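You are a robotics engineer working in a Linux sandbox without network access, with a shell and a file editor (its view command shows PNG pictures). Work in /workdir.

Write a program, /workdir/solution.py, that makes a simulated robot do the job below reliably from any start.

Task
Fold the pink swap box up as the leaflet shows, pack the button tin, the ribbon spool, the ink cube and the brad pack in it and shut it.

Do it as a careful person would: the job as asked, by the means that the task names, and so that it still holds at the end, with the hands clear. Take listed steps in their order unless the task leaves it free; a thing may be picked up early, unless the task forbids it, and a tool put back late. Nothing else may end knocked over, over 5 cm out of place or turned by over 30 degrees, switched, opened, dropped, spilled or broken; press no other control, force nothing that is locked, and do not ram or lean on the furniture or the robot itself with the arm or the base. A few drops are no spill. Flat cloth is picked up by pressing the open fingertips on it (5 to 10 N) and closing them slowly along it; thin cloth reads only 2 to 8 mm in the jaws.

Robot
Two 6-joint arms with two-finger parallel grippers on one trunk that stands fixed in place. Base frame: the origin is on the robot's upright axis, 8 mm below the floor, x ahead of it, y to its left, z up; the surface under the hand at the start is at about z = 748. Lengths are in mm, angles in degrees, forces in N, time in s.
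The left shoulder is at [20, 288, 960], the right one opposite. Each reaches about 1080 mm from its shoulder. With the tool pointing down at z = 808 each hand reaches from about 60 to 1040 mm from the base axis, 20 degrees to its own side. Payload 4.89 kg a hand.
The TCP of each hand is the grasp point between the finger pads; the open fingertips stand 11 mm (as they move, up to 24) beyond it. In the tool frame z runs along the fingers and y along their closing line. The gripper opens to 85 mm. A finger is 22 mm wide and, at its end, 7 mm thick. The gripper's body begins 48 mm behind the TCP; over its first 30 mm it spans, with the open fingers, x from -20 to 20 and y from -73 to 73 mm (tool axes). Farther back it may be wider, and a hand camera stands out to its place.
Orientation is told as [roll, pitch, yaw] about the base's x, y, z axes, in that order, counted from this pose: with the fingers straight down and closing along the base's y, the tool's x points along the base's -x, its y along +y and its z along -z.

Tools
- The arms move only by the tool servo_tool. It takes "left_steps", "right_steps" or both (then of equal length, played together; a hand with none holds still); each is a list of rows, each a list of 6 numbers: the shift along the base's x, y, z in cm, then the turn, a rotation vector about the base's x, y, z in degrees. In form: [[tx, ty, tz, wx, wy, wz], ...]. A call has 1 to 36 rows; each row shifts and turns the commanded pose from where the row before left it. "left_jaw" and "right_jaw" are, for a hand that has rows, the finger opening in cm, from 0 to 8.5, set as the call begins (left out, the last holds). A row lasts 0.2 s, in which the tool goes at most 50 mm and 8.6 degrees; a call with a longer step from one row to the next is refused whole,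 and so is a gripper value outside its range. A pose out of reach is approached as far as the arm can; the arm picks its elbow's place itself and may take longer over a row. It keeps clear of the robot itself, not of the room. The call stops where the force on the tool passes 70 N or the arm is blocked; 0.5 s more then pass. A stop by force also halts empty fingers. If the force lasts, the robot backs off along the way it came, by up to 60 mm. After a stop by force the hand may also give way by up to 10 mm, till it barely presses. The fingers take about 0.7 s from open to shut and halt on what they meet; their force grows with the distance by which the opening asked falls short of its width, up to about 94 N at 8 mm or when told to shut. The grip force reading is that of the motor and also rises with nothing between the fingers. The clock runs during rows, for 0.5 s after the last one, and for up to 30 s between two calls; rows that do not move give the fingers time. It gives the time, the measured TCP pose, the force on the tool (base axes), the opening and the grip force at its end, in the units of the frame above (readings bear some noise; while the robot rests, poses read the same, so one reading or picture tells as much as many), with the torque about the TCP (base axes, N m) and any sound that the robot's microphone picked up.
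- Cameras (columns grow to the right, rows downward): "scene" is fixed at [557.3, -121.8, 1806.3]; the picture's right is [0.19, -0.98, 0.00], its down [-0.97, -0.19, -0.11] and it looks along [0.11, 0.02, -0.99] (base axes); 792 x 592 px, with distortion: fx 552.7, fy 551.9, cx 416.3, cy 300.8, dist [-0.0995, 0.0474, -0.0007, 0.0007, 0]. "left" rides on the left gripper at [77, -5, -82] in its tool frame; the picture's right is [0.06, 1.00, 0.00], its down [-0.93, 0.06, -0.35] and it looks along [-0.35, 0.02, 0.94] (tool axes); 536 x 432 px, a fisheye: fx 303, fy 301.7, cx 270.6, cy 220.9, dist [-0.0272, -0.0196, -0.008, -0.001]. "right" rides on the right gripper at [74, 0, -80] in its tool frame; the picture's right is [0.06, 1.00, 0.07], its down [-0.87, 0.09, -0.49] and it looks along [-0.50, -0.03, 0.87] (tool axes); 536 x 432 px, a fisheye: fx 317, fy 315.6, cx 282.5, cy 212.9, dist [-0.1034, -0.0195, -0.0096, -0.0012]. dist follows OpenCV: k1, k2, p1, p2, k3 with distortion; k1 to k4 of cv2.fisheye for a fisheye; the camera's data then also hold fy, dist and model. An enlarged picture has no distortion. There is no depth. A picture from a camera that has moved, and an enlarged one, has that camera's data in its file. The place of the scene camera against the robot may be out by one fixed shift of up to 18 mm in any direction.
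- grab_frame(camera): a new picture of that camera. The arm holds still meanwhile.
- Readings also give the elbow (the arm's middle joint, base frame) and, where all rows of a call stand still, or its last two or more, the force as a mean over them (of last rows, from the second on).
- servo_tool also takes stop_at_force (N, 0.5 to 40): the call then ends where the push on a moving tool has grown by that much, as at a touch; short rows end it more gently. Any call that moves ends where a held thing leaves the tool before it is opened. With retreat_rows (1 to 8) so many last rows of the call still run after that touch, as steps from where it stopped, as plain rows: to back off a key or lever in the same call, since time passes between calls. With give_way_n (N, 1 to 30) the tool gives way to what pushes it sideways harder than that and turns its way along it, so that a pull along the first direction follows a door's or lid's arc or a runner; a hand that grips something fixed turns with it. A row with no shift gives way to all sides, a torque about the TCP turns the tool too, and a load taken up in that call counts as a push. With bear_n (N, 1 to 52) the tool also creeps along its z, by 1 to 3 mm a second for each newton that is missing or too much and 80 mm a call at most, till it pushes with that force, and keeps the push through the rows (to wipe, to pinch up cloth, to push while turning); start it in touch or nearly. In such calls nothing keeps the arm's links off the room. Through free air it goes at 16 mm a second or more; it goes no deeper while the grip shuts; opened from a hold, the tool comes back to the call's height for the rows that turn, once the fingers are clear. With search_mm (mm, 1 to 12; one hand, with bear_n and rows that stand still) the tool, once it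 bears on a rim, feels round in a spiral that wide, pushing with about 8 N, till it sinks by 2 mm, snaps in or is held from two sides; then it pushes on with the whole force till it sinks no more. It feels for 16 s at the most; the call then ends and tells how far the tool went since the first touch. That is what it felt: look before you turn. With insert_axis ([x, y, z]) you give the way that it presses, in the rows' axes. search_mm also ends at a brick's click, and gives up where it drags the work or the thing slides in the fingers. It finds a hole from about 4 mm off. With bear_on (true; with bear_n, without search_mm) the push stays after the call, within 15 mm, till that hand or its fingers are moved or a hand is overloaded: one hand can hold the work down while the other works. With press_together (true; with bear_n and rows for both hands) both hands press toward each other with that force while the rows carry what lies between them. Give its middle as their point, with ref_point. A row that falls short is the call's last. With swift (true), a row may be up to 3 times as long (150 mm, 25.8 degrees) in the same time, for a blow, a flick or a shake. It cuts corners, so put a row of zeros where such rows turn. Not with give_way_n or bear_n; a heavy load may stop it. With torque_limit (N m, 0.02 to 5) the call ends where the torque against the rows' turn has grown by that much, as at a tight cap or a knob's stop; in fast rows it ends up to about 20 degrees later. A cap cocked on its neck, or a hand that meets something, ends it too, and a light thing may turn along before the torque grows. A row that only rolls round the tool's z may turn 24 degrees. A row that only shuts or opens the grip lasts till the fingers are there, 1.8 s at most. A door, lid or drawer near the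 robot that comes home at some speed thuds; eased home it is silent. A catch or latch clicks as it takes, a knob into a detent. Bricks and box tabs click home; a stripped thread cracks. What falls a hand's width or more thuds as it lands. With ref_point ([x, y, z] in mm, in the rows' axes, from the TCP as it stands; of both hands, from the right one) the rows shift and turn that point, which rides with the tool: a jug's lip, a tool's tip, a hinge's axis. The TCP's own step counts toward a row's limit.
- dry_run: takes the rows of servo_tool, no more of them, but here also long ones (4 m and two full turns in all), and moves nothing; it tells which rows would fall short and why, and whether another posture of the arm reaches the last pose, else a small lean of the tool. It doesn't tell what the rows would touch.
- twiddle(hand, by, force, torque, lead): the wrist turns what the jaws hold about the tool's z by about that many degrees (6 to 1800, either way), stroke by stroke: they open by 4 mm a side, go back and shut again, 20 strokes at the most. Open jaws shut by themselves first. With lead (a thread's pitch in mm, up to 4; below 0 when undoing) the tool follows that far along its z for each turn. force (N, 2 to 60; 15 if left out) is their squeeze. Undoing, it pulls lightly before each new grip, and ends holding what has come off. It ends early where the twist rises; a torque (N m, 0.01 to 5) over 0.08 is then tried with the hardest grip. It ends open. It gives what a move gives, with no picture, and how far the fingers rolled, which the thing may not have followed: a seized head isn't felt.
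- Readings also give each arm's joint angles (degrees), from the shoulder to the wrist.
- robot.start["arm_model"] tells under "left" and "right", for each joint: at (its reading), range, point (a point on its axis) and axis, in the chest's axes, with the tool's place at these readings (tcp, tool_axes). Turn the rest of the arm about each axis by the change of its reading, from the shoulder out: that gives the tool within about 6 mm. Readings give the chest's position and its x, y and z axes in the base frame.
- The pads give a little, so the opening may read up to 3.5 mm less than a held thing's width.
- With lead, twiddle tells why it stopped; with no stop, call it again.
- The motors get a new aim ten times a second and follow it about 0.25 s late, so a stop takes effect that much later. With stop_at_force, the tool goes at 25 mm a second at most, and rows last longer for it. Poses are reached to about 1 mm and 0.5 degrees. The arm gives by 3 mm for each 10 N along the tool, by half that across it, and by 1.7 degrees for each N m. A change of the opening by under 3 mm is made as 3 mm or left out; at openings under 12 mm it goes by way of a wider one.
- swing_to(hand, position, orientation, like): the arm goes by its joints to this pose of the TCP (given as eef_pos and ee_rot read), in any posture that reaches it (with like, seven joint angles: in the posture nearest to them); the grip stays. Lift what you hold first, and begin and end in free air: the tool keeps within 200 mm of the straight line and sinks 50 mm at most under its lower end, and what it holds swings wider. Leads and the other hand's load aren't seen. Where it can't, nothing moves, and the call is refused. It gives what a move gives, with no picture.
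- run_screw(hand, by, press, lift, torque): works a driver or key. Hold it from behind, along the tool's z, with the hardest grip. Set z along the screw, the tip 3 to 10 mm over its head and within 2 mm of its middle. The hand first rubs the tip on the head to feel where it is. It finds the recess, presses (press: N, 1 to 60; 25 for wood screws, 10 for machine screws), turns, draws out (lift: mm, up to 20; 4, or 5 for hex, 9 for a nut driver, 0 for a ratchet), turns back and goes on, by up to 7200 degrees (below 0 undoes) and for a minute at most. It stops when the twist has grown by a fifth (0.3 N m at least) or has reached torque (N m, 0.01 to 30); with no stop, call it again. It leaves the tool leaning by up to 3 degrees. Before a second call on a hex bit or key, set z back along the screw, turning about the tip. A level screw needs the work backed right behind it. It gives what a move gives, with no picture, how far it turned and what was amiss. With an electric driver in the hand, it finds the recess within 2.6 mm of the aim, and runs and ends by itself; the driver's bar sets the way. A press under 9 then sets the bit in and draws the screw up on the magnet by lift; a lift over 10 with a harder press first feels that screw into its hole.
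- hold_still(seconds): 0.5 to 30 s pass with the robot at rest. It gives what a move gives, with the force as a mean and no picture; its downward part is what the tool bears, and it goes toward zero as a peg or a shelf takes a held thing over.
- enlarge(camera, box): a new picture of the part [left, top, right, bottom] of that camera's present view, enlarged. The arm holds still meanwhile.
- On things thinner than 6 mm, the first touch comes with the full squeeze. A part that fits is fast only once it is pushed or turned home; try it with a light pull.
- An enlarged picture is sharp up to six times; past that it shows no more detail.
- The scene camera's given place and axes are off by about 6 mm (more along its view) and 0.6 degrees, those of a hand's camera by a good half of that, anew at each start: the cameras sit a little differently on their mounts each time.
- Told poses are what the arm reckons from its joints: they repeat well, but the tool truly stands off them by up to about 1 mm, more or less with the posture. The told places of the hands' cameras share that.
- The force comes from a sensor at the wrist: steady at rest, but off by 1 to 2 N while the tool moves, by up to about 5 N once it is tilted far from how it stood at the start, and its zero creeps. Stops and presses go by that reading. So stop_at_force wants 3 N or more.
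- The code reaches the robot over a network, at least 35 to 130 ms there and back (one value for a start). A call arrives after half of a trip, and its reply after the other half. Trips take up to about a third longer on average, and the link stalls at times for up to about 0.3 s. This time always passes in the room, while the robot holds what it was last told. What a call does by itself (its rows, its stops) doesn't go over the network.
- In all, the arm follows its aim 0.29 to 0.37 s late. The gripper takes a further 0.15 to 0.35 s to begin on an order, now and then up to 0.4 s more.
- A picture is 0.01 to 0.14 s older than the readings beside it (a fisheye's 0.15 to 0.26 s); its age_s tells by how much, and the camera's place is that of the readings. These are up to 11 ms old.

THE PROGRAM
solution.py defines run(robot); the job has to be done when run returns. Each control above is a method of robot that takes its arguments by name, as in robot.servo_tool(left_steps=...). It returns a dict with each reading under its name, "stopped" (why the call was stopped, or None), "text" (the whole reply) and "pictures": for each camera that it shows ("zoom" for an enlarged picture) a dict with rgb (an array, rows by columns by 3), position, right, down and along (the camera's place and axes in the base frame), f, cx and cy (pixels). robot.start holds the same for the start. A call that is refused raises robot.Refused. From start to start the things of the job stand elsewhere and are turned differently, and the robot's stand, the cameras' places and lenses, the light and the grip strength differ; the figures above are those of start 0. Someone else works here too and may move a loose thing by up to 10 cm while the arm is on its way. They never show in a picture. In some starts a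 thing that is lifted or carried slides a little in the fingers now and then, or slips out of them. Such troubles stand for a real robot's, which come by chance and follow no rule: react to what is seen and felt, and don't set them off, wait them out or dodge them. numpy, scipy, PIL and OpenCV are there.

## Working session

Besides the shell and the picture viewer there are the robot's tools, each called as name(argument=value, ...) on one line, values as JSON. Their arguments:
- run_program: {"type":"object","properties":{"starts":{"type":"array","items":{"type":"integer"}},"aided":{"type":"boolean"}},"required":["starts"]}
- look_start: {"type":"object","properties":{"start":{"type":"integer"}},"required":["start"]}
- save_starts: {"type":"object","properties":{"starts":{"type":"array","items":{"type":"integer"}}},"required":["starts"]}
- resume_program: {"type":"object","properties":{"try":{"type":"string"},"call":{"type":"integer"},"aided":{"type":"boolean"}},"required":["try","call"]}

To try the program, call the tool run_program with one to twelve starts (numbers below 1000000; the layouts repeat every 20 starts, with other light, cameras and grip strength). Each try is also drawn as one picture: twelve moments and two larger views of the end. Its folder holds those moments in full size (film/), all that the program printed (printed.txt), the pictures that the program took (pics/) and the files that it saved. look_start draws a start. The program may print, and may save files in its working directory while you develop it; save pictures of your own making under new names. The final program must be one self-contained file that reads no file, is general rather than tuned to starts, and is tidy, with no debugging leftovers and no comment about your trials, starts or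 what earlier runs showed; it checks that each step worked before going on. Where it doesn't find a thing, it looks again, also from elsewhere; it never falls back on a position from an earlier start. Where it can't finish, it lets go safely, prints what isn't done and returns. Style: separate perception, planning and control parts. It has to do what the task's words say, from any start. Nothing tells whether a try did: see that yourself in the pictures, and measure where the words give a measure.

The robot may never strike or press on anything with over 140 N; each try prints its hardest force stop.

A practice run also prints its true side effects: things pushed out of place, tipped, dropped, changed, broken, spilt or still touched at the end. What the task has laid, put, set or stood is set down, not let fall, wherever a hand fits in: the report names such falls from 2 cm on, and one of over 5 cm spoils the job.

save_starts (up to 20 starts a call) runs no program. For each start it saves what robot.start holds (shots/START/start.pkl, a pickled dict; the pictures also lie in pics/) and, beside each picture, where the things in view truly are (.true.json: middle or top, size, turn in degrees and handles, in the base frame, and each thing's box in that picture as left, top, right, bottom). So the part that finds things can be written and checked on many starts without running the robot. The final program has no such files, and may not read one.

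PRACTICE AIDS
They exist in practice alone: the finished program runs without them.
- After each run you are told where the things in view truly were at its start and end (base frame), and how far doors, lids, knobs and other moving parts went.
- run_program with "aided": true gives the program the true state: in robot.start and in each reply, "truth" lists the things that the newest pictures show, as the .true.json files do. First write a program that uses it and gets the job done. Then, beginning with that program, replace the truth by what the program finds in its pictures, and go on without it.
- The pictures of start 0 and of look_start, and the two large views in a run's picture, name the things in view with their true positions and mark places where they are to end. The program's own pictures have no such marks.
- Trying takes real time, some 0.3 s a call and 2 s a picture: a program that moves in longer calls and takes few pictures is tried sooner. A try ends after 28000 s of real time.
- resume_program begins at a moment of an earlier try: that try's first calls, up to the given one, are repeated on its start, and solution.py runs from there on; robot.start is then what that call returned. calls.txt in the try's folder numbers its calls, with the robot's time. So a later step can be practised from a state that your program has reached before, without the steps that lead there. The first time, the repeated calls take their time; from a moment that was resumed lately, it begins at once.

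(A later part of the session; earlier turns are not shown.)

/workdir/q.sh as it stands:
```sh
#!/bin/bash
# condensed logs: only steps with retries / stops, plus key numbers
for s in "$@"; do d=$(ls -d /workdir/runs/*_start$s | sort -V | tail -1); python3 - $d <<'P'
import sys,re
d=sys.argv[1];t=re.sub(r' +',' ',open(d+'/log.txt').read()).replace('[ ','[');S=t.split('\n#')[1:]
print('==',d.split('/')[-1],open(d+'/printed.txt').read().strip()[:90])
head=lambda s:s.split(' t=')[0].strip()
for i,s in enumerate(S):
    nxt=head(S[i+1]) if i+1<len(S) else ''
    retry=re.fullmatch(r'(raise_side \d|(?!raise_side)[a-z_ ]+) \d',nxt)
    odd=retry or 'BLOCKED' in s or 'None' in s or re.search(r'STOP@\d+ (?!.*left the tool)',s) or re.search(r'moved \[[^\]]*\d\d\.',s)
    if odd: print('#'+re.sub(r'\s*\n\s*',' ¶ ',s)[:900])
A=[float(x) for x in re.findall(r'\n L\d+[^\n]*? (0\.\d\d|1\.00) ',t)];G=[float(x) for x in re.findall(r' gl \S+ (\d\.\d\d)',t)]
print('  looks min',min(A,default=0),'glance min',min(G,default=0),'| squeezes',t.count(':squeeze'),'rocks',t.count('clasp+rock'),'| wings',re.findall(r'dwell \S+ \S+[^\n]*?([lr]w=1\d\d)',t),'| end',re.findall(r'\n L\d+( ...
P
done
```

run_program(starts=[82,97,100,101,102,103,104,105], aided=true)

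```text
start 82: the program ran to its end; ended at 729 s after 424 calls; force stops 0; side effects: none; picture: runs/088_start82/film.png
truly, at the start (base frame, mm): pink swap box middle [619.0, 73.0, 750.0], turned -22.0 degrees; button tin middle [644.0, -370.0, 765.0], turned 70.0 degrees; pink swap box inside top [620.0, 75.0, 752.0], turned -22.0 degrees; ribbon spool middle [596.0, -256.0, 764.0], turned -110.0 degrees; ink cube middle [679.0, -313.0, 765.0], turned 156.0 degrees; brad pack middle [579.0, -330.0, 764.0], turned -95.0 degrees; pink swap box left side middle [511.0, 117.0, 750.0], turned to 0.0 degrees (shut 90.0, open 0.0); pink swap box left back ear middle [551.0, 215.0, 750.0], turned to 0.0 degrees (shut 90.0, open 0.0); supplies board middle [641.0, -311.0, 752.0], turned 66.0 degrees; pink swap box back wall middle [659.0, 172.0, 750.0], turned to -0.0 degrees (shut 90.0, open 0.0); pink swap box left front ear middle [470.0, 18.0, 750.0], turned to -0.0 degrees (shut 90.0, open 0.0); pink swap box front wall middle [579.0, -26.0, 750.0], turned to -0.0 degrees (shut 90.0, open 0.0); pink swap box left lid wing middle [601.0, 309.0, 750.0], turned to 0.0 degrees (shut 90.0, open 0.0); pink swap box wall top middle [568.0, -52.0, 750.0], turned to -0.0 degrees (shut 90.0, open 0.0); pink swap box lid middle [698.0, 266.0, 750.0], turned to 0.0 degrees (shut 90.0, open 0.0); pink swap box right side middle [727.0, 29.0, 750.0], turned to 0.0 degrees (shut 90.0, open 0.0)
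truly, at the end (base frame, mm): pink swap box middle [629.0, 73.0, 750.0], turned -38.0 degrees; button tin middle [590.0, 69.0, 762.0], turned 93.0 degrees; pink swap box inside top [630.0, 74.0, 752.0], turned -38.0 degrees; ribbon spool middle [627.0, 122.0, 761.0], turned -118.0 degrees; ink cube middle [637.0, 28.0, 762.0], turned 142.0 degrees; brad pack middle [677.0, 79.0, 760.0], turned -128.0 degrees; pink swap box wall top middle [580.0, 11.0, 800.0], turned to 89.2 degrees (shut 90.0, open 0.0); pink swap box left lid wing middle [565.0, 128.0, 778.0], turned to 98.6 degrees (shut 90.0, open 0.0); pink swap box left side middle [556.0, 129.0, 775.0], turned to 90.0 degrees (shut 90.0, open 0.0); pink swap box front wall middle [578.0, 8.0, 775.0], turned to 89.4 degrees (shut 90.0, open 0.0); pink swap box inner wall middle [583.0, 14.0, 776.0], turned to 90.0 degrees (shut 90.0, open 0.0); pink swap box lid flap middle [585.0, 18.0, 774.0], turned to 85.3 degrees (shut 90.0, open 0.0); pink swap box left front ear middle [531.0, 49.0, 775.0], turned to 89.6 degrees (shut 90.0, open 0.0); pink swap box left back ear middle [627.0, 174.0, 775.0], turned to 89.5 degrees (shut 90.0, open 0.0); pink swap box lid middle [633.0, 79.0, 797.0], turned to 94.4 degrees (shut 90.0, open 0.0); pink swap box back wall middle [679.0, 138.0, 775.0], turned to 87.6 degrees (shut 90.0, open 0.0)
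truly, parts that move: pink swap box left side turns from 90 (shut) to 0 (open) degrees: 0 at the start, 0 to 159.1 on the way, 90 at the end; pink swap box left back ear turns from 90 (shut) to 0 (open) degrees: 0 at the start, -72.7 to 154.7 on the way, 89.5 at the end; pink swap box back wall turns from 90 (shut) to 0 (open) degrees: -0 at the start, -0.3 to 90.5 on the way, 87.6 at the end; pink swap box left front ear turns from 90 (shut) to 0 (open) degrees: -0 at the start, -72.7 to 148 on the way, 89.6 at the end; pink swap box front wall turns from 90 (shut) to 0 (open) degrees: -0 at the start, -0 to 90.5 on the way, 89.4 at the end; pink swap box left lid wing turns from 90 (shut) to 0 (open) degrees: 0 at the start, 0 to 169 on the way, 98.6 at the end; pink swap box wall top turns from 90 (shut) to 0 (open) degrees: -0 at the start, -0 to 98.4 on the way, 89.2 at the end; pink swap box lid turns from 90 (shut) to 0 (open) degrees: 0 at the start, -0.1 to 94.4 on the way, 94.4 at the end
The box is folded, packed and shut.

start 97: the program ran to its end; ended at 821 s after 444 calls; force stops 0; side effects: none; picture: runs/088_start97/film.png
truly, at the start (base frame, mm): pink swap box middle [692.0, 353.0, 732.0], turned -30.0 degrees; button tin middle [935.0, 162.0, 746.0], turned 81.0 degrees; pink swap box inside top [693.0, 354.0, 733.0], turned -30.0 degrees; ribbon spool middle [813.0, 159.0, 746.0], turned -156.0 degrees; ink cube middle [865.0, 202.0, 745.0], turned -155.0 degrees; brad pack middle [885.0, 105.0, 745.0], turned 69.0 degrees; pink swap box left back ear middle [644.0, 503.0, 732.0], turned to 0.0 degrees (shut 90.0, open 0.0); pink swap box left side middle [591.0, 411.0, 732.0], turned to 0.0 degrees (shut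 90.0, open 0.0); pink swap box left lid wing middle [706.0, 589.0, 732.0], turned to 0.0 degrees (shut 90.0, open 0.0); pink swap box back wall middle [745.0, 445.0, 732.0], turned to -0.0 degrees (shut 90.0, open 0.0); pink swap box lid middle [796.0, 533.0, 732.0], turned to 0.0 degrees (shut 90.0, open 0.0); pink swap box left front ear middle [537.0, 318.0, 732.0], turned to -0.0 degrees (shut 90.0, open 0.0); pink swap box front wall middle [639.0, 260.0, 732.0], turned to -0.0 degrees (shut 90.0, open 0.0); pink swap box lid flap middle [844.0, 617.0, 732.0], turned to 0.0 degrees (shut 90.0, open 0.0); pink swap box right back ear middle [846.0, 387.0, 732.0], turned to 0.0 degrees (shut 90.0, open 0.0); pink swap box wall top middle [625.0, 236.0, 732.0], turned to -0.0 degrees (shut 90.0, open 0.0)
truly, at the end (base frame, mm): pink swap box middle [643.0, 310.0, 732.0], turned -32.0 degrees; button tin middle [605.0, 303.0, 743.0], turned 83.0 degrees; pink swap box inside top [644.0, 311.0, 733.0], turned -32.0 degrees; ribbon spool middle [637.0, 358.0, 743.0], turned -157.0 degrees; ink cube middle [659.0, 270.0, 742.0], turned -121.0 degrees; brad pack middle [692.0, 325.0, 743.0], turned 59.0 degrees; pink swap box wall top middle [602.0, 243.0, 781.0], turned to 93.3 degrees (shut 90.0, open 0.0); pink swap box left side middle [565.0, 358.0, 757.0], turned to 90.1 degrees (shut 90.0, open 0.0); pink swap box left lid wing middle [574.0, 358.0, 759.0], turned to 98.4 degrees (shut 90.0, open 0.0); pink swap box front wall middle [600.0, 240.0, 757.0], turned to 89.4 degrees (shut 90.0, open 0.0); pink swap box right front ear middle [655.0, 211.0, 757.0], turned to 89.6 degrees (shut 90.0, open 0.0); pink swap box inner wall middle [604.0, 246.0, 757.0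], turned to 85.9 degrees (shut 90.0, open 0.0); pink swap box lid flap middle [606.0, 250.0, 755.0], turned to 85.1 degrees (shut 90.0, open 0.0); pink swap box left back ear middle [630.0, 410.0, 757.0], turned to 89.5 degrees (shut 90.0, open 0.0); pink swap box lid middle [647.0, 316.0, 779.0], turned to 94.6 degrees (shut 90.0, open 0.0); pink swap box right lid wing middle [718.0, 269.0, 759.0], turned to 95.4 degrees (shut 90.0, open 0.0)
truly, parts that move: pink swap box left back ear turns from 90 (shut) to 0 (open) degrees: 0 at the start, -75.9 to 154.6 on the way, 89.5 at the end; pink swap box left side turns from 90 (shut) to 0 (open) degrees: 0 at the start, 0 to 160.1 on the way, 90.1 at the end; pink swap box left lid wing turns from 90 (shut) to 0 (open) degrees: 0 at the start, 0 to 168.5 on the way, 98.4 at the end; pink swap box back wall turns from 90 (shut) to 0 (open) degrees: -0 at the start, -0.1 to 90.5 on the way, 87.7 at the end; pink swap box lid turns from 90 (shut) to 0 (open) degrees: 0 at the start, 0 to 94.6 on the way, 94.6 at the end; pink swap box left front ear turns from 90 (shut) to 0 (open) degrees: -0 at the start, -75.9 to 150.8 on the way, 89.6 at the end; pink swap box front wall turns from 90 (shut) to 0 (open) degrees: -0 at the start, -0 to 90.5 on the way, 89.4 at the end; pink swap box lid flap turns from 90 (shut) to 0 (open) degrees: 0 at the start, -1.3 to 116 on the way, 85.1 at the end
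The box is folded, packed and shut.

start 100: the program ran to its end; ended at 726 s after 415 calls; force stops 0; side effects: none; picture: runs/088_start100/film.png
truly, at the start (base frame, mm): pink swap box middle [647.0, 40.0, 749.0], turned -36.0 degrees; button tin middle [781.0, -318.0, 763.0], turned -160.0 degrees; pink swap box inside top [648.0, 41.0, 751.0], turned -36.0 degrees; ribbon spool middle [644.0, -390.0, 763.0], turned 150.0 degrees; ink cube middle [686.0, -269.0, 763.0], turned -159.0 degrees; brad pack middle [728.0, -400.0, 762.0], turned 73.0 degrees; pink swap box left side middle [553.0, 108.0, 749.0], turned to 0.0 degrees (shut 90.0, open 0.0); pink swap box left front ear middle [490.0, 21.0, 749.0], turned to -0.0 degrees (shut 90.0, open 0.0); pink swap box front wall middle [585.0, -47.0, 749.0], turned to -0.0 degrees (shut 90.0, open 0.0); pink swap box wall top middle [568.0, -70.0, 749.0], turned to -0.0 degrees (shut 90.0, open 0.0); pink swap box left back ear middle [615.0, 194.0, 749.0], turned to 0.0 degrees (shut 90.0, open 0.0); pink swap box inner wall middle [552.0, -92.0, 749.0], turned to -0.0 degrees (shut 90.0, open 0.0); pink swap box back wall middle [710.0, 126.0, 749.0], turned to -0.0 degrees (shut 90.0, open 0.0); pink swap box right side middle [742.0, -29.0, 749.0], turned to 0.0 degrees (shut 90.0, open 0.0); pink swap box right front ear middle [679.0, -116.0, 749.0], turned to -0.0 degrees (shut 90.0, open 0.0); supplies board middle [711.0, -353.0, 750.0], turned 154.0 degrees
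truly, at the end (base frame, mm): pink swap box middle [668.0, 41.0, 749.0], turned -37.0 degrees; button tin middle [629.0, 35.0, 761.0], turned -167.0 degrees; pink swap box inside top [669.0, 43.0, 751.0], turned -37.0 degrees; ribbon spool middle [665.0, 88.0, 760.0], turned 144.0 degrees; ink cube middle [678.0, -6.0, 761.0], turned -127.0 degrees; brad pack middle [717.0, 47.0, 759.0], turned 53.0 degrees; pink swap box wall top middle [620.0, -21.0, 799.0], turned to 90.2 degrees (shut 90.0, open 0.0); pink swap box left lid wing middle [603.0, 96.0, 777.0], turned to 97.1 degrees (shut 90.0, open 0.0); pink swap box left side middle [594.0, 96.0, 774.0], turned to 90.1 degrees (shut 90.0, open 0.0); pink swap box front wall middle [618.0, -24.0, 774.0], turned to 89.4 degrees (shut 90.0, open 0.0); pink swap box inner wall middle [623.0, -18.0, 774.0], turned to 89.0 degrees (shut 90.0, open 0.0); pink swap box lid flap middle [625.0, -15.0, 773.0], turned to 85.2 degrees (shut 90.0, open 0.0); pink swap box left front ear middle [571.0, 16.0, 774.0], turned to 89.6 degrees (shut 90.0, open 0.0); pink swap box left back ear middle [664.0, 142.0, 774.0], turned to 89.5 degrees (shut 90.0, open 0.0); pink swap box lid middle [672.0, 47.0, 796.0], turned to 94.6 degrees (shut 90.0, open 0.0); pink swap box back wall middle [717.0, 107.0, 774.0], turned to 87.6 degrees (shut 90.0, open 0.0)
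truly, parts that move: pink swap box left side turns from 90 (shut) to 0 (open) degrees: 0 at the start, 0 to 159.9 on the way, 90.1 at the end; pink swap box left front ear turns from 90 (shut) to 0 (open) degrees: -0 at the start, -75.5 to 148.3 on the way, 89.6 at the end; pink swap box front wall turns from 90 (shut) to 0 (open) degrees: -0 at the start, -0 to 90.5 on the way, 89.4 at the end; pink swap box wall top turns from 90 (shut) to 0 (open) degrees: -0 at the start, -0 to 98.1 on the way, 90.2 at the end; pink swap box left back ear turns from 90 (shut) to 0 (open) degrees: 0 at the start, -75.5 to 152 on the way, 89.5 at the end; pink swap box inner wall turns from 90 (shut) to 0 (open) degrees: -0 at the start, -0 to 109.1 on the way, 89 at the end; pink swap box back wall turns from 90 (shut) to 0 (open) degrees: -0 at the start, -0.2 to 89.8 on the way, 87.6 at the end; pink swap box right side turns from 90 (shut) to 0 (open) degrees: 0 at the start, 0 to 158.5 on the way, 90 at the end
The box is folded, packed and shut.

start 101: the program ran to its end; ended at 785 s after 433 calls; force stops 0; side effects: none; picture: runs/088_start101/film.png
truly, at the start (base frame, mm): pink swap box middle [570.0, 82.0, 737.0], turned 7.0 degrees; button tin middle [551.0, -240.0, 751.0], turned -163.0 degrees; pink swap box inside top [570.0, 84.0, 738.0], turned 7.0 degrees; ribbon spool middle [431.0, -270.0, 751.0], turned -162.0 degrees; ink cube middle [487.0, -202.0, 751.0], turned -45.0 degrees; brad pack middle [519.0, -313.0, 751.0], turned 20.0 degrees; pink swap box right side middle [686.0, 97.0, 737.0], turned to 0.0 degrees (shut 90.0, open 0.0); pink swap box back wall middle [557.0, 188.0, 737.0], turned to -0.0 degrees (shut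 90.0, open 0.0); pink swap box right back ear middle [673.0, 202.0, 737.0], turned to 0.0 degrees (shut 90.0, open 0.0); pink swap box front wall middle [583.0, -24.0, 737.0], turned to -0.0 degrees (shut 90.0, open 0.0); pink swap box right front ear middle [699.0, -10.0, 737.0], turned to -0.0 degrees (shut 90.0, open 0.0); pink swap box wall top middle [586.0, -52.0, 737.0], turned to -0.0 degrees (shut 90.0, open 0.0); pink swap box left side middle [454.0, 68.0, 737.0], turned to 0.0 degrees (shut 90.0, open 0.0); pink swap box inner wall middle [590.0, -79.0, 737.0], turned to -0.0 degrees (shut 90.0, open 0.0); pink swap box left back ear middle [441.0, 174.0, 737.0], turned to 0.0 degrees (shut 90.0, open 0.0); pink swap box left front ear middle [467.0, -38.0, 737.0], turned to -0.0 degrees (shut 90.0, open 0.0)
truly, at the end (base frame, mm): pink swap box middle [577.0, 94.0, 737.0], turned -54.0 degrees; button tin middle [538.0, 100.0, 748.0], turned -156.0 degrees; pink swap box inside top [578.0, 95.0, 738.0], turned -54.0 degrees; ribbon spool middle [591.0, 143.0, 748.0], turned -155.0 degrees; ink cube middle [574.0, 48.0, 748.0], turned -53.0 degrees; brad pack middle [626.0, 86.0, 748.0], turned 37.0 degrees; pink swap box wall top middle [514.0, 47.0, 787.0], turned to 90.9 degrees (shut 90.0, open 0.0); pink swap box right front ear middle [551.0, -3.0, 762.0], turned to 89.6 degrees (shut 90.0, open 0.0); pink swap box left side middle [523.0, 167.0, 762.0], turned to 91.4 degrees (shut 90.0, open 0.0); pink swap box left lid wing middle [530.0, 164.0, 764.0], turned to 96.8 degrees (shut 90.0, open 0.0); pink swap box front wall middle [511.0, 45.0, 762.0], turned to 89.4 degrees (shut 90.0, open 0.0); pink swap box inner wall middle [517.0,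 49.0, 762.0], turned to 88.3 degrees (shut 90.0, open 0.0); pink swap box lid flap middle [520.0, 52.0, 760.0], turned to 85.1 degrees (shut 90.0, open 0.0); pink swap box left back ear middle [603.0, 191.0, 761.0], turned to 89.5 degrees (shut 90.0, open 0.0); pink swap box lid middle [582.0, 98.0, 784.0], turned to 94.7 degrees (shut 90.0, open 0.0); pink swap box right side middle [631.0, 20.0, 762.0], turned to 90.0 degrees (shut 90.0, open 0.0)
truly, parts that move: pink swap box right side turns from 90 (shut) to 0 (open) degrees: 0 at the start, 0 to 158.6 on the way, 90 at the end; pink swap box back wall turns from 90 (shut) to 0 (open) degrees: -0 at the start, -0.3 to 90.5 on the way, 87.7 at the end; pink swap box right back ear turns from 90 (shut) to 0 (open) degrees: 0 at the start, -71.4 to 148.8 on the way, 89.5 at the end; pink swap box front wall turns from 90 (shut) to 0 (open) degrees: -0 at the start, -0 to 90.5 on the way, 89.4 at the end; pink swap box right front ear turns from 90 (shut) to 0 (open) degrees: -0 at the start, -71.4 to 147.4 on the way, 89.6 at the end; pink swap box wall top turns from 90 (shut) to 0 (open) degrees: -0 at the start, -0 to 98.5 on the way, 90.9 at the end; pink swap box left side turns from 90 (shut) to 0 (open) degrees: 0 at the start, 0 to 159.1 on the way, 91.4 at the end; pink swap box inner wall turns from 90 (shut) to 0 (open) degrees: -0 at the start, -0 to 110.8 on the way, 88.3 at the end
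The box is folded, packed and shut.

start 102: the program ran to its end; ended at 931 s after 516 calls; force stops 0; side effects: none; picture: runs/088_start102/film.png
truly, at the start (base frame, mm): pink swap box middle [619.0, 73.0, 750.0], turned -22.0 degrees; button tin middle [644.0, -370.0, 765.0], turned 70.0 degrees; pink swap box inside top [620.0, 75.0, 752.0], turned -22.0 degrees; ribbon spool middle [596.0, -256.0, 764.0], turned -110.0 degrees; ink cube middle [679.0, -313.0, 765.0], turned 156.0 degrees; brad pack middle [579.0, -330.0, 764.0], turned -95.0 degrees; pink swap box front wall middle [579.0, -26.0, 750.0], turned to -0.0 degrees (shut 90.0, open 0.0); pink swap box wall top middle [568.0, -52.0, 750.0], turned to -0.0 degrees (shut 90.0, open 0.0); pink swap box left front ear middle [470.0, 18.0, 750.0], turned to -0.0 degrees (shut 90.0, open 0.0); pink swap box left side middle [511.0, 117.0, 750.0], turned to 0.0 degrees (shut 90.0, open 0.0); pink swap box inner wall middle [557.0, -78.0, 750.0], turned to -0.0 degrees (shut 90.0, open 0.0); supplies board middle [641.0, -311.0, 752.0], turned 66.0 degrees; pink swap box right front ear middle [686.0, -71.0, 750.0], turned to -0.0 degrees (shut 90.0, open 0.0); pink swap box right side middle [727.0, 29.0, 750.0], turned to 0.0 degrees (shut 90.0, open 0.0); pink swap box back wall middle [659.0, 172.0, 750.0], turned to -0.0 degrees (shut 90.0, open 0.0); pink swap box left back ear middle [551.0, 215.0, 750.0], turned to 0.0 degrees (shut 90.0, open 0.0)
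truly, at the end (base frame, mm): pink swap box middle [588.0, -13.0, 750.0], turned 16.0 degrees; button tin middle [571.0, -48.0, 762.0], turned 147.0 degrees; pink swap box inside top [587.0, -11.0, 752.0], turned 16.0 degrees; ribbon spool middle [549.0, 13.0, 761.0], turned -124.0 degrees; ink cube middle [629.0, -23.0, 762.0], turned -164.0 degrees; brad pack middle [613.0, 28.0, 760.0], turned -75.0 degrees; pink swap box left front ear middle [550.0, -105.0, 775.0], turned to 89.6 degrees (shut 90.0, open 0.0); pink swap box left back ear middle [505.0, 45.0, 775.0], turned to 89.5 degrees (shut 90.0, open 0.0); pink swap box wall top middle [609.0, -88.0, 800.0], turned to 90.9 degrees (shut 90.0, open 0.0); pink swap box back wall middle [565.0, 67.0, 775.0], turned to 87.6 degrees (shut 90.0, open 0.0); pink swap box left side middle [500.0, -38.0, 775.0], turned to 90.0 degrees (shut 90.0, open 0.0); pink swap box left lid wing middle [505.0, -32.0, 778.0], turned to 97.4 degrees (shut 90.0, open 0.0); pink swap box lid middle [586.0, -6.0, 798.0], turned to 94.3 degrees (shut 90.0, open 0.0); pink swap box front wall middle [610.0, -91.0, 775.0], turned to 89.4 degrees (shut 90.0, open 0.0); pink swap box inner wall middle [608.0, -84.0, 775.0], turned to 88.3 degrees (shut 90.0, open 0.0); pink swap box lid flap middle [607.0, -80.0, 774.0], turned to 85.4 degrees (shut 90.0, open 0.0)
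truly, parts that move: pink swap box front wall turns from 90 (shut) to 0 (open) degrees: -0 at the start, -0 to 90.5 on the way, 89.4 at the end; pink swap box wall top turns from 90 (shut) to 0 (open) degrees: -0 at the start, -0 to 98.2 on the way, 90.9 at the end; pink swap box left front ear turns from 90 (shut) to 0 (open) degrees: -0 at the start, -73 to 147.3 on the way, 89.6 at the end; pink swap box left side turns from 90 (shut) to 0 (open) degrees: 0 at the start, 0 to 159.1 on the way, 90 at the end; pink swap box inner wall turns from 90 (shut) to 0 (open) degrees: -0 at the start, -0 to 109.7 on the way, 88.3 at the end; pink swap box right front ear turns from 90 (shut) to 0 (open) degrees: -0 at the start, -72 to 148.7 on the way, 89.6 at the end; pink swap box right side turns from 90 (shut) to 0 (open) degrees: 0 at the start, 0 to 158.9 on the way, 90 at the end; pink swap box back wall turns from 90 (shut) to 0 (open) degrees: -0 at the start, -0.2 to 90.5 on the way, 87.6 at the end
The box is folded, packed and shut.

start 103: the program ran to its end; ended at 826 s after 472 calls; force stops 0; side effects: none; picture: runs/088_start103/film.png
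truly, at the start (base frame, mm): pink swap box middle [583.0, 54.0, 750.0], turned -56.0 degrees; button tin middle [498.0, -277.0, 764.0], turned -164.0 degrees; pink swap box inside top [585.0, 55.0, 752.0], turned -56.0 degrees; ribbon spool middle [620.0, -291.0, 764.0], turned 59.0 degrees; ink cube middle [562.0, -307.0, 765.0], turned 2.0 degrees; brad pack middle [530.0, -212.0, 764.0], turned -130.0 degrees; supplies board middle [556.0, -278.0, 752.0], turned -37.0 degrees; pink swap box left side middle [519.0, 151.0, 750.0], turned to 0.0 degrees (shut 90.0, open 0.0); pink swap box front wall middle [494.0, -5.0, 750.0], turned to -0.0 degrees (shut 90.0, open 0.0); pink swap box wall top middle [471.0, -21.0, 750.0], turned to -0.0 degrees (shut 90.0, open 0.0); pink swap box back wall middle [672.0, 113.0, 750.0], turned to -0.0 degrees (shut 90.0, open 0.0); pink swap box left front ear middle [429.0, 92.0, 750.0], turned to -0.0 degrees (shut 90.0, open 0.0); pink swap box right side middle [648.0, -43.0, 750.0], turned to 0.0 degrees (shut 90.0, open 0.0); pink swap box inner wall middle [448.0, -36.0, 750.0], turned to -0.0 degrees (shut 90.0, open 0.0); pink swap box left back ear middle [607.0, 210.0, 750.0], turned to 0.0 degrees (shut 90.0, open 0.0); pink swap box right front ear middle [558.0, -103.0, 750.0], turned to -0.0 degrees (shut 90.0, open 0.0)
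truly, at the end (base frame, mm): pink swap box middle [592.0, 11.0, 750.0], turned -39.0 degrees; button tin middle [553.0, 6.0, 761.0], turned -143.0 degrees; pink swap box inside top [593.0, 12.0, 752.0], turned -39.0 degrees; ribbon spool middle [595.0, 60.0, 761.0], turned 82.0 degrees; ink cube middle [602.0, -37.0, 762.0], turned -39.0 degrees; brad pack middle [646.0, 15.0, 761.0], turned -129.0 degrees; pink swap box wall top middle [543.0, -50.0, 800.0], turned to 90.0 degrees (shut 90.0, open 0.0); pink swap box left lid wing middle [529.0, 68.0, 778.0], turned to 96.9 degrees (shut 90.0, open 0.0); pink swap box left side middle [521.0, 68.0, 775.0], turned to 90.0 degrees (shut 90.0, open 0.0); pink swap box front wall middle [541.0, -53.0, 775.0], turned to 89.4 degrees (shut 90.0, open 0.0); pink swap box inner wall middle [545.0, -47.0, 775.0], turned to 89.1 degrees (shut 90.0, open 0.0); pink swap box left back ear middle [592.0, 112.0, 775.0], turned to 89.5 degrees (shut 90.0, open 0.0); pink swap box lid flap middle [548.0, -44.0, 774.0], turned to 85.4 degrees (shut 90.0, open 0.0); pink swap box left front ear middle [494.0, -11.0, 775.0], turned to 89.6 degrees (shut 90.0, open 0.0); pink swap box lid middle [597.0, 16.0, 797.0], turned to 94.3 degrees (shut 90.0, open 0.0); supplies board middle [556.0, -278.0, 752.0], turned -37.0 degrees
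truly, parts that move: pink swap box left side turns from 90 (shut) to 0 (open) degrees: 0 at the start, 0 to 159.6 on the way, 90 at the end; pink swap box front wall turns from 90 (shut) to 0 (open) degrees: -0 at the start, -0 to 90.5 on the way, 89.4 at the end; pink swap box wall top turns from 90 (shut) to 0 (open) degrees: -0 at the start, -0 to 97.8 on the way, 90 at the end; pink swap box back wall turns from 90 (shut) to 0 (open) degrees: -0 at the start, -0.2 to 90.5 on the way, 87.6 at the end; pink swap box left front ear turns from 90 (shut) to 0 (open) degrees: -0 at the start, -74.5 to 147.1 on the way, 89.6 at the end; pink swap box right side turns from 90 (shut) to 0 (open) degrees: 0 at the start, 0 to 158.9 on the way, 89.9 at the end; pink swap box inner wall turns from 90 (shut) to 0 (open) degrees: -0 at the start, -0 to 109.7 on the way, 89.1 at the end; pink swap box left back ear turns from 90 (shut) to 0 (open) degrees: 0 at the start, -74.5 to 150.9 on the way, 89.5 at the end
The box is folded, packed and shut.

start 104: the program ran to its end; ended at 653 s after 385 calls; force stops 0; side effects: none; picture: runs/088_start104/film.png
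truly, at the start (base frame, mm): pink swap box middle [565.0, 141.0, 734.0], turned -13.0 degrees; button tin middle [577.0, -287.0, 748.0], turned 39.0 degrees; pink swap box inside top [566.0, 143.0, 736.0], turned -13.0 degrees; ribbon spool middle [639.0, -171.0, 749.0], turned -131.0 degrees; ink cube middle [648.0, -253.0, 748.0], turned 100.0 degrees; brad pack middle [554.0, -194.0, 748.0], turned -144.0 degrees; pink swap box left side middle [452.0, 168.0, 734.0], turned to 0.0 degrees (shut 90.0, open 0.0); pink swap box back wall middle [590.0, 245.0, 734.0], turned to -0.0 degrees (shut 90.0, open 0.0); pink swap box front wall middle [541.0, 37.0, 734.0], turned to -0.0 degrees (shut 90.0, open 0.0); pink swap box left back ear middle [476.0, 271.0, 734.0], turned to 0.0 degrees (shut 90.0, open 0.0); pink swap box left front ear middle [427.0, 63.0, 734.0], turned to -0.0 degrees (shut 90.0, open 0.0); pink swap box right side middle [679.0, 114.0, 734.0], turned to 0.0 degrees (shut 90.0, open 0.0); pink swap box wall top middle [534.0, 9.0, 734.0], turned to -0.0 degrees (shut 90.0, open 0.0); supplies board middle [603.0, -240.0, 736.0], turned 19.0 degrees; pink swap box inner wall middle [528.0, -18.0, 734.0], turned to -0.0 degrees (shut 90.0, open 0.0); pink swap box right back ear middle [703.0, 218.0, 734.0], turned to 0.0 degrees (shut 90.0, open 0.0)
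truly, at the end (base frame, mm): pink swap box middle [578.0, 144.0, 734.0], turned -45.0 degrees; button tin middle [539.0, 146.0, 745.0], turned 23.0 degrees; pink swap box inside top [579.0, 145.0, 736.0], turned -45.0 degrees; ribbon spool middle [639.0, -171.0, 749.0], turned -131.0 degrees; ink cube middle [648.0, -253.0, 748.0], turned 100.0 degrees; brad pack middle [554.0, -194.0, 748.0], turned -144.0 degrees; pink swap box wall top middle [523.0, 88.0, 784.0], turned to 91.5 degrees (shut 90.0, open 0.0); pink swap box left side middle [514.0, 208.0, 759.0], turned to 91.4 degrees (shut 90.0, open 0.0); pink swap box front wall middle [521.0, 86.0, 759.0], turned to 89.4 degrees (shut 90.0, open 0.0); pink swap box inner wall middle [526.0, 91.0, 759.0], turned to 87.7 degrees (shut 90.0, open 0.0); pink swap box left back ear middle [588.0, 243.0, 759.0], turned to 92.5 degrees (shut 90.0, open 0.0); pink swap box left lid wing middle [654.0, 341.0, 799.0], turned to 95.8 degrees (shut 90.0, open 0.0); pink swap box right side middle [643.0, 79.0, 759.0], turned to 90.1 degrees (shut 90.0, open 0.0); pink swap box back wall middle [653.0, 219.0, 740.0], turned to 13.5 degrees (shut 90.0, open 0.0); pink swap box lid middle [718.0, 285.0, 780.0], turned to 12.9 degrees (shut 90.0, open 0.0); supplies board middle [603.0, -240.0, 736.0], turned 19.0 degrees
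truly, parts that move: pink swap box left side turns from 90 (shut) to 0 (open) degrees: 0 at the start, 0 to 159.1 on the way, 91.4 at the end; pink swap box back wall turns from 90 (shut) to 0 (open) degrees: -0 at the start, -0.2 to 84.8 on the way, 13.5 at the end; pink swap box front wall turns from 90 (shut) to 0 (open) degrees: -0 at the start, -0 to 90.5 on the way, 89.4 at the end; pink swap box left back ear turns from 90 (shut) to 0 (open) degrees: 0 at the start, -72.7 to 157.7 on the way, 92.5 at the end; pink swap box left front ear turns from 90 (shut) to 0 (open) degrees: -0 at the start, -72.8 to 150.1 on the way, 89.6 at the end; pink swap box right side turns from 90 (shut) to 0 (open) degrees: 0 at the start, 0 to 158.7 on the way, 90.1 at the end; pink swap box wall top turns from 90 (shut) to 0 (open) degrees: -0 at the start, -0 to 98.5 on the way, 91.5 at the end; pink swap box inner wall turns from 90 (shut) to 0 (open) degrees: -0 at the start, -0 to 114.8 on the way, 87.7 at the end
Stopped: the ribbon spool is no longer where it was. Not done: pack the ribbon spool; pack the ink cube; pack the brad pack; shut the box.

start 105: the program ran to its end; ended at 813 s after 453 calls; force stops 0; side effects: none; picture: runs/088_start105/film.png
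truly, at the start (base frame, mm): pink swap box middle [506.0, -50.0, 750.0], turned -35.0 degrees; button tin middle [501.0, -291.0, 765.0], turned -13.0 degrees; pink swap box inside top [507.0, -49.0, 752.0], turned -35.0 degrees; ribbon spool middle [617.0, -351.0, 764.0], turned 139.0 degrees; ink cube middle [584.0, -260.0, 764.0], turned -81.0 degrees; brad pack middle [546.0, -365.0, 763.0], turned 142.0 degrees; pink swap box back wall middle [566.0, 38.0, 750.0], turned to -0.0 degrees (shut 90.0, open 0.0); pink swap box lid middle [624.0, 121.0, 750.0], turned to 0.0 degrees (shut 90.0, open 0.0); pink swap box left back ear middle [470.0, 104.0, 750.0], turned to 0.0 degrees (shut 90.0, open 0.0); pink swap box left lid wing middle [539.0, 184.0, 750.0], turned to 0.0 degrees (shut 90.0, open 0.0); pink swap box right back ear middle [662.0, -29.0, 750.0], turned to 0.0 degrees (shut 90.0, open 0.0); pink swap box left side middle [410.0, 16.0, 750.0], turned to 0.0 degrees (shut 90.0, open 0.0); pink swap box right lid wing middle [713.0, 63.0, 750.0], turned to 0.0 degrees (shut 90.0, open 0.0); pink swap box lid flap middle [679.0, 201.0, 750.0], turned to 0.0 degrees (shut 90.0, open 0.0); supplies board middle [570.0, -330.0, 752.0], turned 109.0 degrees; pink swap box right side middle [602.0, -117.0, 750.0], turned to 0.0 degrees (shut 90.0, open 0.0)
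truly, at the end (base frame, mm): pink swap box middle [530.0, -35.0, 750.0], turned -21.0 degrees; button tin middle [494.0, -49.0, 762.0], turned -5.0 degrees; pink swap box inside top [531.0, -34.0, 752.0], turned -21.0 degrees; ribbon spool middle [514.0, 12.0, 761.0], turned 148.0 degrees; ink cube middle [551.0, -74.0, 761.0], turned -111.0 degrees; brad pack middle [576.0, -12.0, 760.0], turned 69.0 degrees; pink swap box wall top middle [502.0, -108.0, 800.0], turned to 89.6 degrees (shut 90.0, open 0.0); pink swap box left back ear middle [500.0, 61.0, 775.0], turned to 89.5 degrees (shut 90.0, open 0.0); pink swap box left front ear middle [444.0, -86.0, 775.0], turned to 89.6 degrees (shut 90.0, open 0.0); pink swap box front wall middle [501.0, -112.0, 775.0], turned to 89.4 degrees (shut 90.0, open 0.0); pink swap box inner wall middle [503.0, -105.0, 776.0], turned to 89.6 degrees (shut 90.0, open 0.0); pink swap box left lid wing middle [453.0, 0.0, 778.0], turned to 96.8 degrees (shut 90.0, open 0.0); pink swap box lid flap middle [505.0, -101.0, 774.0], turned to 85.1 degrees (shut 90.0, open 0.0); pink swap box left side middle [445.0, -2.0, 775.0], turned to 89.9 degrees (shut 90.0, open 0.0); pink swap box back wall middle [560.0, 42.0, 775.0], turned to 87.7 degrees (shut 90.0, open 0.0); pink swap box lid middle [533.0, -29.0, 797.0], turned to 94.6 degrees (shut 90.0, open 0.0)
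truly, parts that move: pink swap box back wall turns from 90 (shut) to 0 (open) degrees: -0 at the start, -0.3 to 90.5 on the way, 87.7 at the end; pink swap box lid turns from 90 (shut) to 0 (open) degrees: 0 at the start, 0 to 94.6 on the way, 94.6 at the end; pink swap box left back ear turns from 90 (shut) to 0 (open) degrees: 0 at the start, -73.3 to 150.2 on the way, 89.5 at the end; pink swap box left lid wing turns from 90 (shut) to 0 (open) degrees: 0 at the start, 0 to 167.3 on the way, 96.8 at the end; pink swap box right back ear turns from 90 (shut) to 0 (open) degrees: 0 at the start, -72.6 to 149.1 on the way, 89.5 at the end; pink swap box left side turns from 90 (shut) to 0 (open) degrees: 0 at the start, 0 to 159.3 on the way, 89.9 at the end; pink swap box right lid wing turns from 90 (shut) to 0 (open) degrees: 0 at the start, 0 to 162.4 on the way, 94.2 at the end; pink swap box lid flap turns from 90 (shut) to 0 (open) degrees: 0 at the start, -2.3 to 117.8 on the way, 85.1 at the end
The box is folded, packed and shut.
```

```bash
cd /workdir; ./q.sh 82 97 100 101 102 103 104 105 | cut -c1-700
```

```text
== 088_start82 The box is folded, packed and shut.
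  looks min 0.84 glance min 0.74 | squeezes 1 rocks 1 | wings ['lw=169', 'rw=166'] | end  0.88 bw=86 l=93 f=62(-24)
== 088_start97 The box is folded, packed and shut.
  looks min 0.83 glance min 0.74 | squeezes 1 rocks 1 | wings ['lw=168', 'rw=163'] | end  0.83 iw=90(+4) bw=86 l=93 f=63(-23)
== 088_start100 The box is folded, packed and shut.
  looks min 0.79 glance min 0.69 | squeezes 1 rocks 1 | wings ['lw=167', 'rw=159'] | end  0.86 bw=86 l=93 f=62(-23)
== 088_start101 The box is folded, packed and shut.
# get_ready t=0 c0 press l 16N I1 bra [3.8 -0.7 -0. ] I2 ink None I3 rib None I4 but None I5 ink [2.6 -4.4 0. ] I6 rib None I7 rib None I8 but [2.8 -0.7] I9 rib [-2.2 -0.7] ¶ L10 0.96 ¶ 
# fold_ear left back ear t=145 c82 gl 0.5 0.95 stage 37 press r 33N dwell 1N 34N lbe=157 l: [0 0 0] ¶ L14 0.91 ls=85 lbe=1(-90) ¶ 
  looks min 0.76 glance min 0.81 | squeezes 1 rocks 1 | wings ['lw=166', 'rw=166'] | end  0.87 bw=87 l=93 f=65(-20) lbe=93(+4)
== 088_start102 The box is folded, packed and shut.
# get_ready t=0 c0 press l 18N I1 bra None I2 ink None I3 bra [7. -4.7 5. ] I4 ink [5.8 -5. -21. ] I5 rib [4. -0.7] I6 but [4. -1.7] ¶ L7 0.95 ¶ 
# shape_lid t=387 c217 spin l lw 38 30 spin l rw 36 -105 spin l f 35 -15 gl 1.0 0.94 stage 39 press r 33N l: [-1 0 2] tow -0.4mm -1N grip 16N dwell 4N 32N f=-3 bw=82 ¶ L19 0.85 bw=61 l=29 lw=-1 ¶ spin l lw 38 30 l: [0 1 0] r: [-3 6 -2] l: [0 0 0] BLOCKED stopped in row 12 (right hand): the force on the tool changed by as much as was asked; the commanded pose now lies on the row's line, as far along as the tool got ¶ L20 moved [30. -107. 9.] err [3.1 1.9 0.4 0.3] 0.89 bw=38 l=15 lw=46 ¶ 
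# shape_lid 1 t=458 c249 spin l lw 39 0 spin l rw 36 -90 spin l f 35 0 gl 1.2 0.85 stage 39 press r 34N l: [-1 0 0] tow 0.2mm -5N grip 16N dwell 5N 35N l=10 bw=82 ¶ L21 moved [0. 4. 0.] 0.86 bw=68 l=22 lw=-6(-51) rw=-3 ¶ spin l lw 39 0 l: [0 0 0] dwell 3N 3N lw=167 r: [1 4 -2] ¶ L22 0.90 lw=99 rw=-1 ¶ spin l rw 36 -90 l: [0 0 0] r: [3 4 -2] ¶ STOP@285 None ['left hand out of reach, approached as far as the arm can: row 8 (row 8: joint 3 at its end (1 is at the shoulder); short by 20.0 mm and 0.0 degrees)'] ¶ l: [0 0 0] BLOCKED a pose was out of reach ¶ STOP@287 None ['left hand out of reach, approached as far as the arm can: row 1 (row 1: joint 3 at its end (1 is at the shoulder); short by 1
  looks min 0.79 glance min 0.72 | squeezes 1 rocks 3 | wings ['lw=167', 'rw=168'] | end  err [2.2 1.4 0.4 0.2] 0.79 bw=88 l=89(-6) f=65(-20)
== 088_start103 The box is folded, packed and shut.
# get_ready t=0 c0 press l 13N I1 bra None I2 ink [4.1 1.4 -2. ] I3 rib [0.1 -0.6] I4 but None I5 but None I6 bra [2. -1.8 1.3] I7 but None I8 but None I9 but None I10 but [-0.9 -0.6] ¶ L11 0.94 ¶ room [0. -30.] room [0. -30.]
  looks min 0.85 glance min 0.72 | squeezes 1 rocks 1 | wings ['lw=166', 'rw=165'] | end  0.86 bw=86 l=93 f=67(-18)
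== 088_start104 Stopped: the ribbon spool is no longer where it was. Not done: pack the ribbon spool; pack
# pack ribbon spool t=571 c309 I24 rib None I25 rib None BLOCKED the ribbon spool is no longer where it was ¶ L26 0.89 ¶ 
# pack ribbon spool 1 t=582 c320 I27 rib [-1.1 0.1] I28 rib None I29 rib None BLOCKED the ribbon spool is no longer where it was ¶ L30 0.89 ¶ 
# pack ribbon spool 2 t=596 c333 I31 rib [-1.1 0.1] I32 rib None I33 rib None BLOCKED the ribbon spool is no longer where it was ¶ L34 0.89 ¶ 
# pack ribbon spool 3 t=610 c346 I35 rib [-1.1 -0.9] I36 rib None I37 rib None BLOCKED the ribbon spool is no longer where it was ¶ L38 0.89 ¶ 
# pack ribbon spool 4 t=626 c359 I39 rib [-1.1 0.1] I40 rib None I41 rib None BLOCKED the ribbon spool is no longer where it was ¶ L42 0.88 ¶ 
# pack ribbon spool 5 t=639 c372 I43 rib [-1.1 0.1] I44 rib None I45 rib None BLOCKED the ribbon spool is no longer where it was ¶ L46 0.89 ¶ real 732.7139446735382 ¶ 
  looks min 0.87 glance min 0.74 | squeezes 1 rocks 1 | wings ['lw=164', 'rw=166'] | end  0.89 
== 088_start105 The box is folded, packed and shut.
# pack brad pack t=707 c384 I29 bra [0.5 -0.4 -0.7] lower False 0.4mm g32.6/2N g31.8/7N g31.8/13N g31.8/13N gl 1.1 0.82 g31.4/0N BLOCKED the thing slipped out of the fingers ¶ L30 0.89 bw=28 l=18 f=65 ¶ 
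# pack brad pack 1 t=764 c422 I31 bra None I32 bra [0.5 1.9 0.2]
  looks min 0.83 glance min 0.8 | squeezes 1 rocks 1 | wings ['lw=167', 'rw=162'] | end  0.84 bw=87 l=94 f=65(-20)
```

```bash
cd /workdir && sed -n 1,130p src/22_seethings.py
```

```text
# ======================================================================================
# Perception: the supplies, their board and the leaflet
# ======================================================================================
# A tint is a chroma less that of the card in the same camera, which cancels the colour cast.
# Glossy tops look paler where they mirror the light, so some kinds have two tints.

Kind = namedtuple("Kind", "tints cover round width length")
Item = namedtuple("Item", "name place yaw")
ITEM_HEIGHT, BOARD = 19.5, 6.0
STAND_FRONT = 180.0
SUPPLIES = {
    "button tin": Kind([(-0.27, -0.14)], 0.65, True, 46.0, 46.0),
    "ribbon spool": Kind([(0.50, -0.22)], 0.25, True, 42.0, 42.0),
    "ink cube": Kind([(0.14, 0.62), (-0.08, 0.32)], 0.5, False, 34.5, 34.5),
    "brad pack": Kind([(-0.80, -0.45), (-0.62, -0.32)], 0.5, False, 34.0, 52.0),
}
OTHER_TINTS = (0.0, 0.0), (0.22, 0.04), (-0.14, -0.27), (-0.15, -0.45), (0.05, -0.35)


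def colour_masks(tints):
    """For each supply, where its tint is the nearest of all known ones."""
    def distance(known):
        return ((tints[..., None, :] - np.array(known, np.float32)) ** 2).sum(axis=-1).min(axis=-1)

    groups = [kind.tints for kind in SUPPLIES.values()] + [OTHER_TINTS]
    nearest = np.argmin([distance(known) for known in groups], axis=0)
    return {name: nearest == index for index, name in enumerate(SUPPLIES)}


def roundness(rgb, diameter, cell):
    """How well edges on all sides of each cell make up a circle of about this size."""
    dx, dy = np.gradient(blur(np.log(rgb + 6), 1.0 / cell), cell, axis=(0, 1))
    power = (dx * dx + dy * dy).sum(axis=-1) + 0.04 ** 2
    straight, skew = (dx * dx - dy * dy).sum(axis=-1) / power, (2 * dx * dy).sum(axis=-1) / power
    x, y, _ = np.moveaxis(level_grid(np.zeros(3), 30, cell), -1, 0)
    bearing, best = atan2(y, x), 0.0
    for radius in diameter * np.array([0.37, 0.41, 0.45, 0.49, 0.53]):
        arcs = [np.exp(-0.5 * ((np.hypot(x, y) - radius) / 1.1) ** 2) * (cos(bearing - middle) > 0.8)
                for middle in range(0, 360, 45)]
        parts = np.array([correlate(straight, arc * cos(2 * bearing) / arc.sum())
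                          + correlate(skew, arc * sin(2 * bearing) / arc.sum()) for arc in arcs])
        best = np.maximum(best, parts.mean(axis=0) - parts.std(axis=0))
    return best


def find_item(view, name, centre, half):
    """Look for a supply whose foot is about level with the centre; None if it isn't seen."""
    kind, cell = SUPPLIES[name], 1.0 if half < 200 else 1.5
    rise = ITEM_HEIGHT * Z * (1.0 if kind.round else 0.5)
    grid = level_grid(centre + rise, half + 30, cell)
    coloured = colour_masks(blur(view.sample(view.chroma, grid), 1.0) - view.pink)[name]
    seen = view.shows(grid) & (grid[..., 0] > STAND_FRONT)
    seen = ndimage.minimum_filter(seen, int(kind.length / cell), mode="constant")
    share = ndimage.uniform_filter(coloured.astype(np.float32), int(0.75 * kind.width / cell)) * seen
    if kind.round:
        score = roundness(view.sample(view.rgb, grid), kind.width, cell) * (share > kind.cover)
        return Item(name, grid[peak(score)] - rise, 0.0) if score.max() > 0.3 else None
    if share.max() < kind.cover:
        return None
    patch = ndimage.binary_opening(coloured, iterations=2)
    patch &= np.linalg.norm(grid - grid[peak(share)], axis=-1) < 0.9 * kind.length
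    middle, (length, width), yaw = cv2.minAreaRect(grid[patch][:, :2].astype(np.float32))
    return Item(name, np.array([*middle, centre[2]]), yaw + 90 * (width > length))


def item_points(item):
    """Points round a supply's top edge."""
    kind = SUPPLIES[item.name]
    square = along_outline([(1, 1, 0), (-1, 1, 0), (-1, -1, 0), (1, -1, 0)], 0.3)
    rim = (circle(1.0) if kind.round else square) * (kind.length / 2, kind.width / 2, 0)
    return carry(shift(*item.place) @ turn(Z, item.yaw), rim + ITEM_HEIGHT * Z)


def hull(points):
    """The convex outline of points on the table, anticlockwise."""
    return cv2.convexHull(np.ascontiguousarray(points[:, :2], np.float32))[:, 0].astype(float)


def ground_under(view, box, spots, reach=65.0):
    """The outline of the plain surface on which some spots are seen."""
    grid = level_grid((*spots.mean(axis=0)[:2], box.place[2]), 330, 3.0)
    around = carry(box.pose, circle(1.0) * (220, 320, 0) + 70 * Y)
    wood = np.median(view.sample(view.rgb, around)[view.shows(around)], axis=0)
    rgb, seen, away = blur(view.sample(view.rgb, grid), 1.0), view.shows(grid), outside(hull(spots), grid)
    looks = np.dstack([chroma(rgb), 0.15 * np.log(rgb[..., 1] + 6)])
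    near = looks[seen & (away < 8)]
    if len(near) < 50:
        return hull(spots)
    ground = np.median(near[near[:, 2] > np.median(near[:, 2])], axis=0)
    table = np.append(chroma(wood), 0.15 * np.log(wood[1] + 6))
    like = np.linalg.norm(looks - ground, axis=-1) < 0.8 * np.linalg.norm(looks - table, axis=-1)
    like = ndimage.binary_closing(like & seen & (away < reach), iterations=2)
    parts = ndimage.label(ndimage.binary_opening(like, iterations=3) | (away < 8))[0]
    return hull(grid[parts == parts[peak(-away)]])


def drawings(view, box, level):
    """The pink patches that have pale paper all round them, each as points on the table's plane."""
    grid = level_grid(box.place[:3], 660, 3.0)
    card = cKDTree(view.cast(box.points(), box.place[2]))
    pinkness = view.sample(view.pinkness, grid) * view.shows(grid)
    light = view.sample(view.rgb, grid)[..., 1]
    parts = ndimage.label(ndimage.binary_opening(ndimage.binary_closing(pinkness > level)))[0]
    areas = np.bincount(parts.ravel())
    for label in np.flatnonzero((areas > 140) & (areas < 1660)):
        patch = parts == label
        ring = ndimage.binary_dilation(patch, iterations=5) & ~ndimage.binary_dilation(patch, iterations=2)
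        paler = np.median(light[ring]) > 1.25 * np.median(light[patch])
        if paler and np.median(pinkness[ring]) < 0.38 and card.query(grid[patch].mean(axis=0))[0] > 20:
            yield grid[patch]


def find_leaflet(view, box):
    """The outline of the leaflet's lower part, found by its flock of drawings; None if it isn't seen."""
    for level in (0.7, 0.45):
        patches = list(drawings(view, box, level))
        middles = np.reshape([patch.mean(axis=0) for patch in patches], (-1, 3))
        linked = np.linalg.matrix_power(np.linalg.norm(middles - middles[:, None], axis=-1) < 175, 6)
        flocks = [np.vstack(list(itertools.compress(patches, row))) for row in linked]
        flock = max(flocks, key=len, default=[])
        if len(flock) > 850:
            return ground_under(view, box, flock)
    return None


def find_board(view, box, items):
    spots = np.vstack([item_points(item) for item in items])
    middle = np.mean([item.place for item in items], axis=0)
    return hull(np.vstack([ground_under(view, box, spots), (middle + circle(90.0))[:, :2]]))
```

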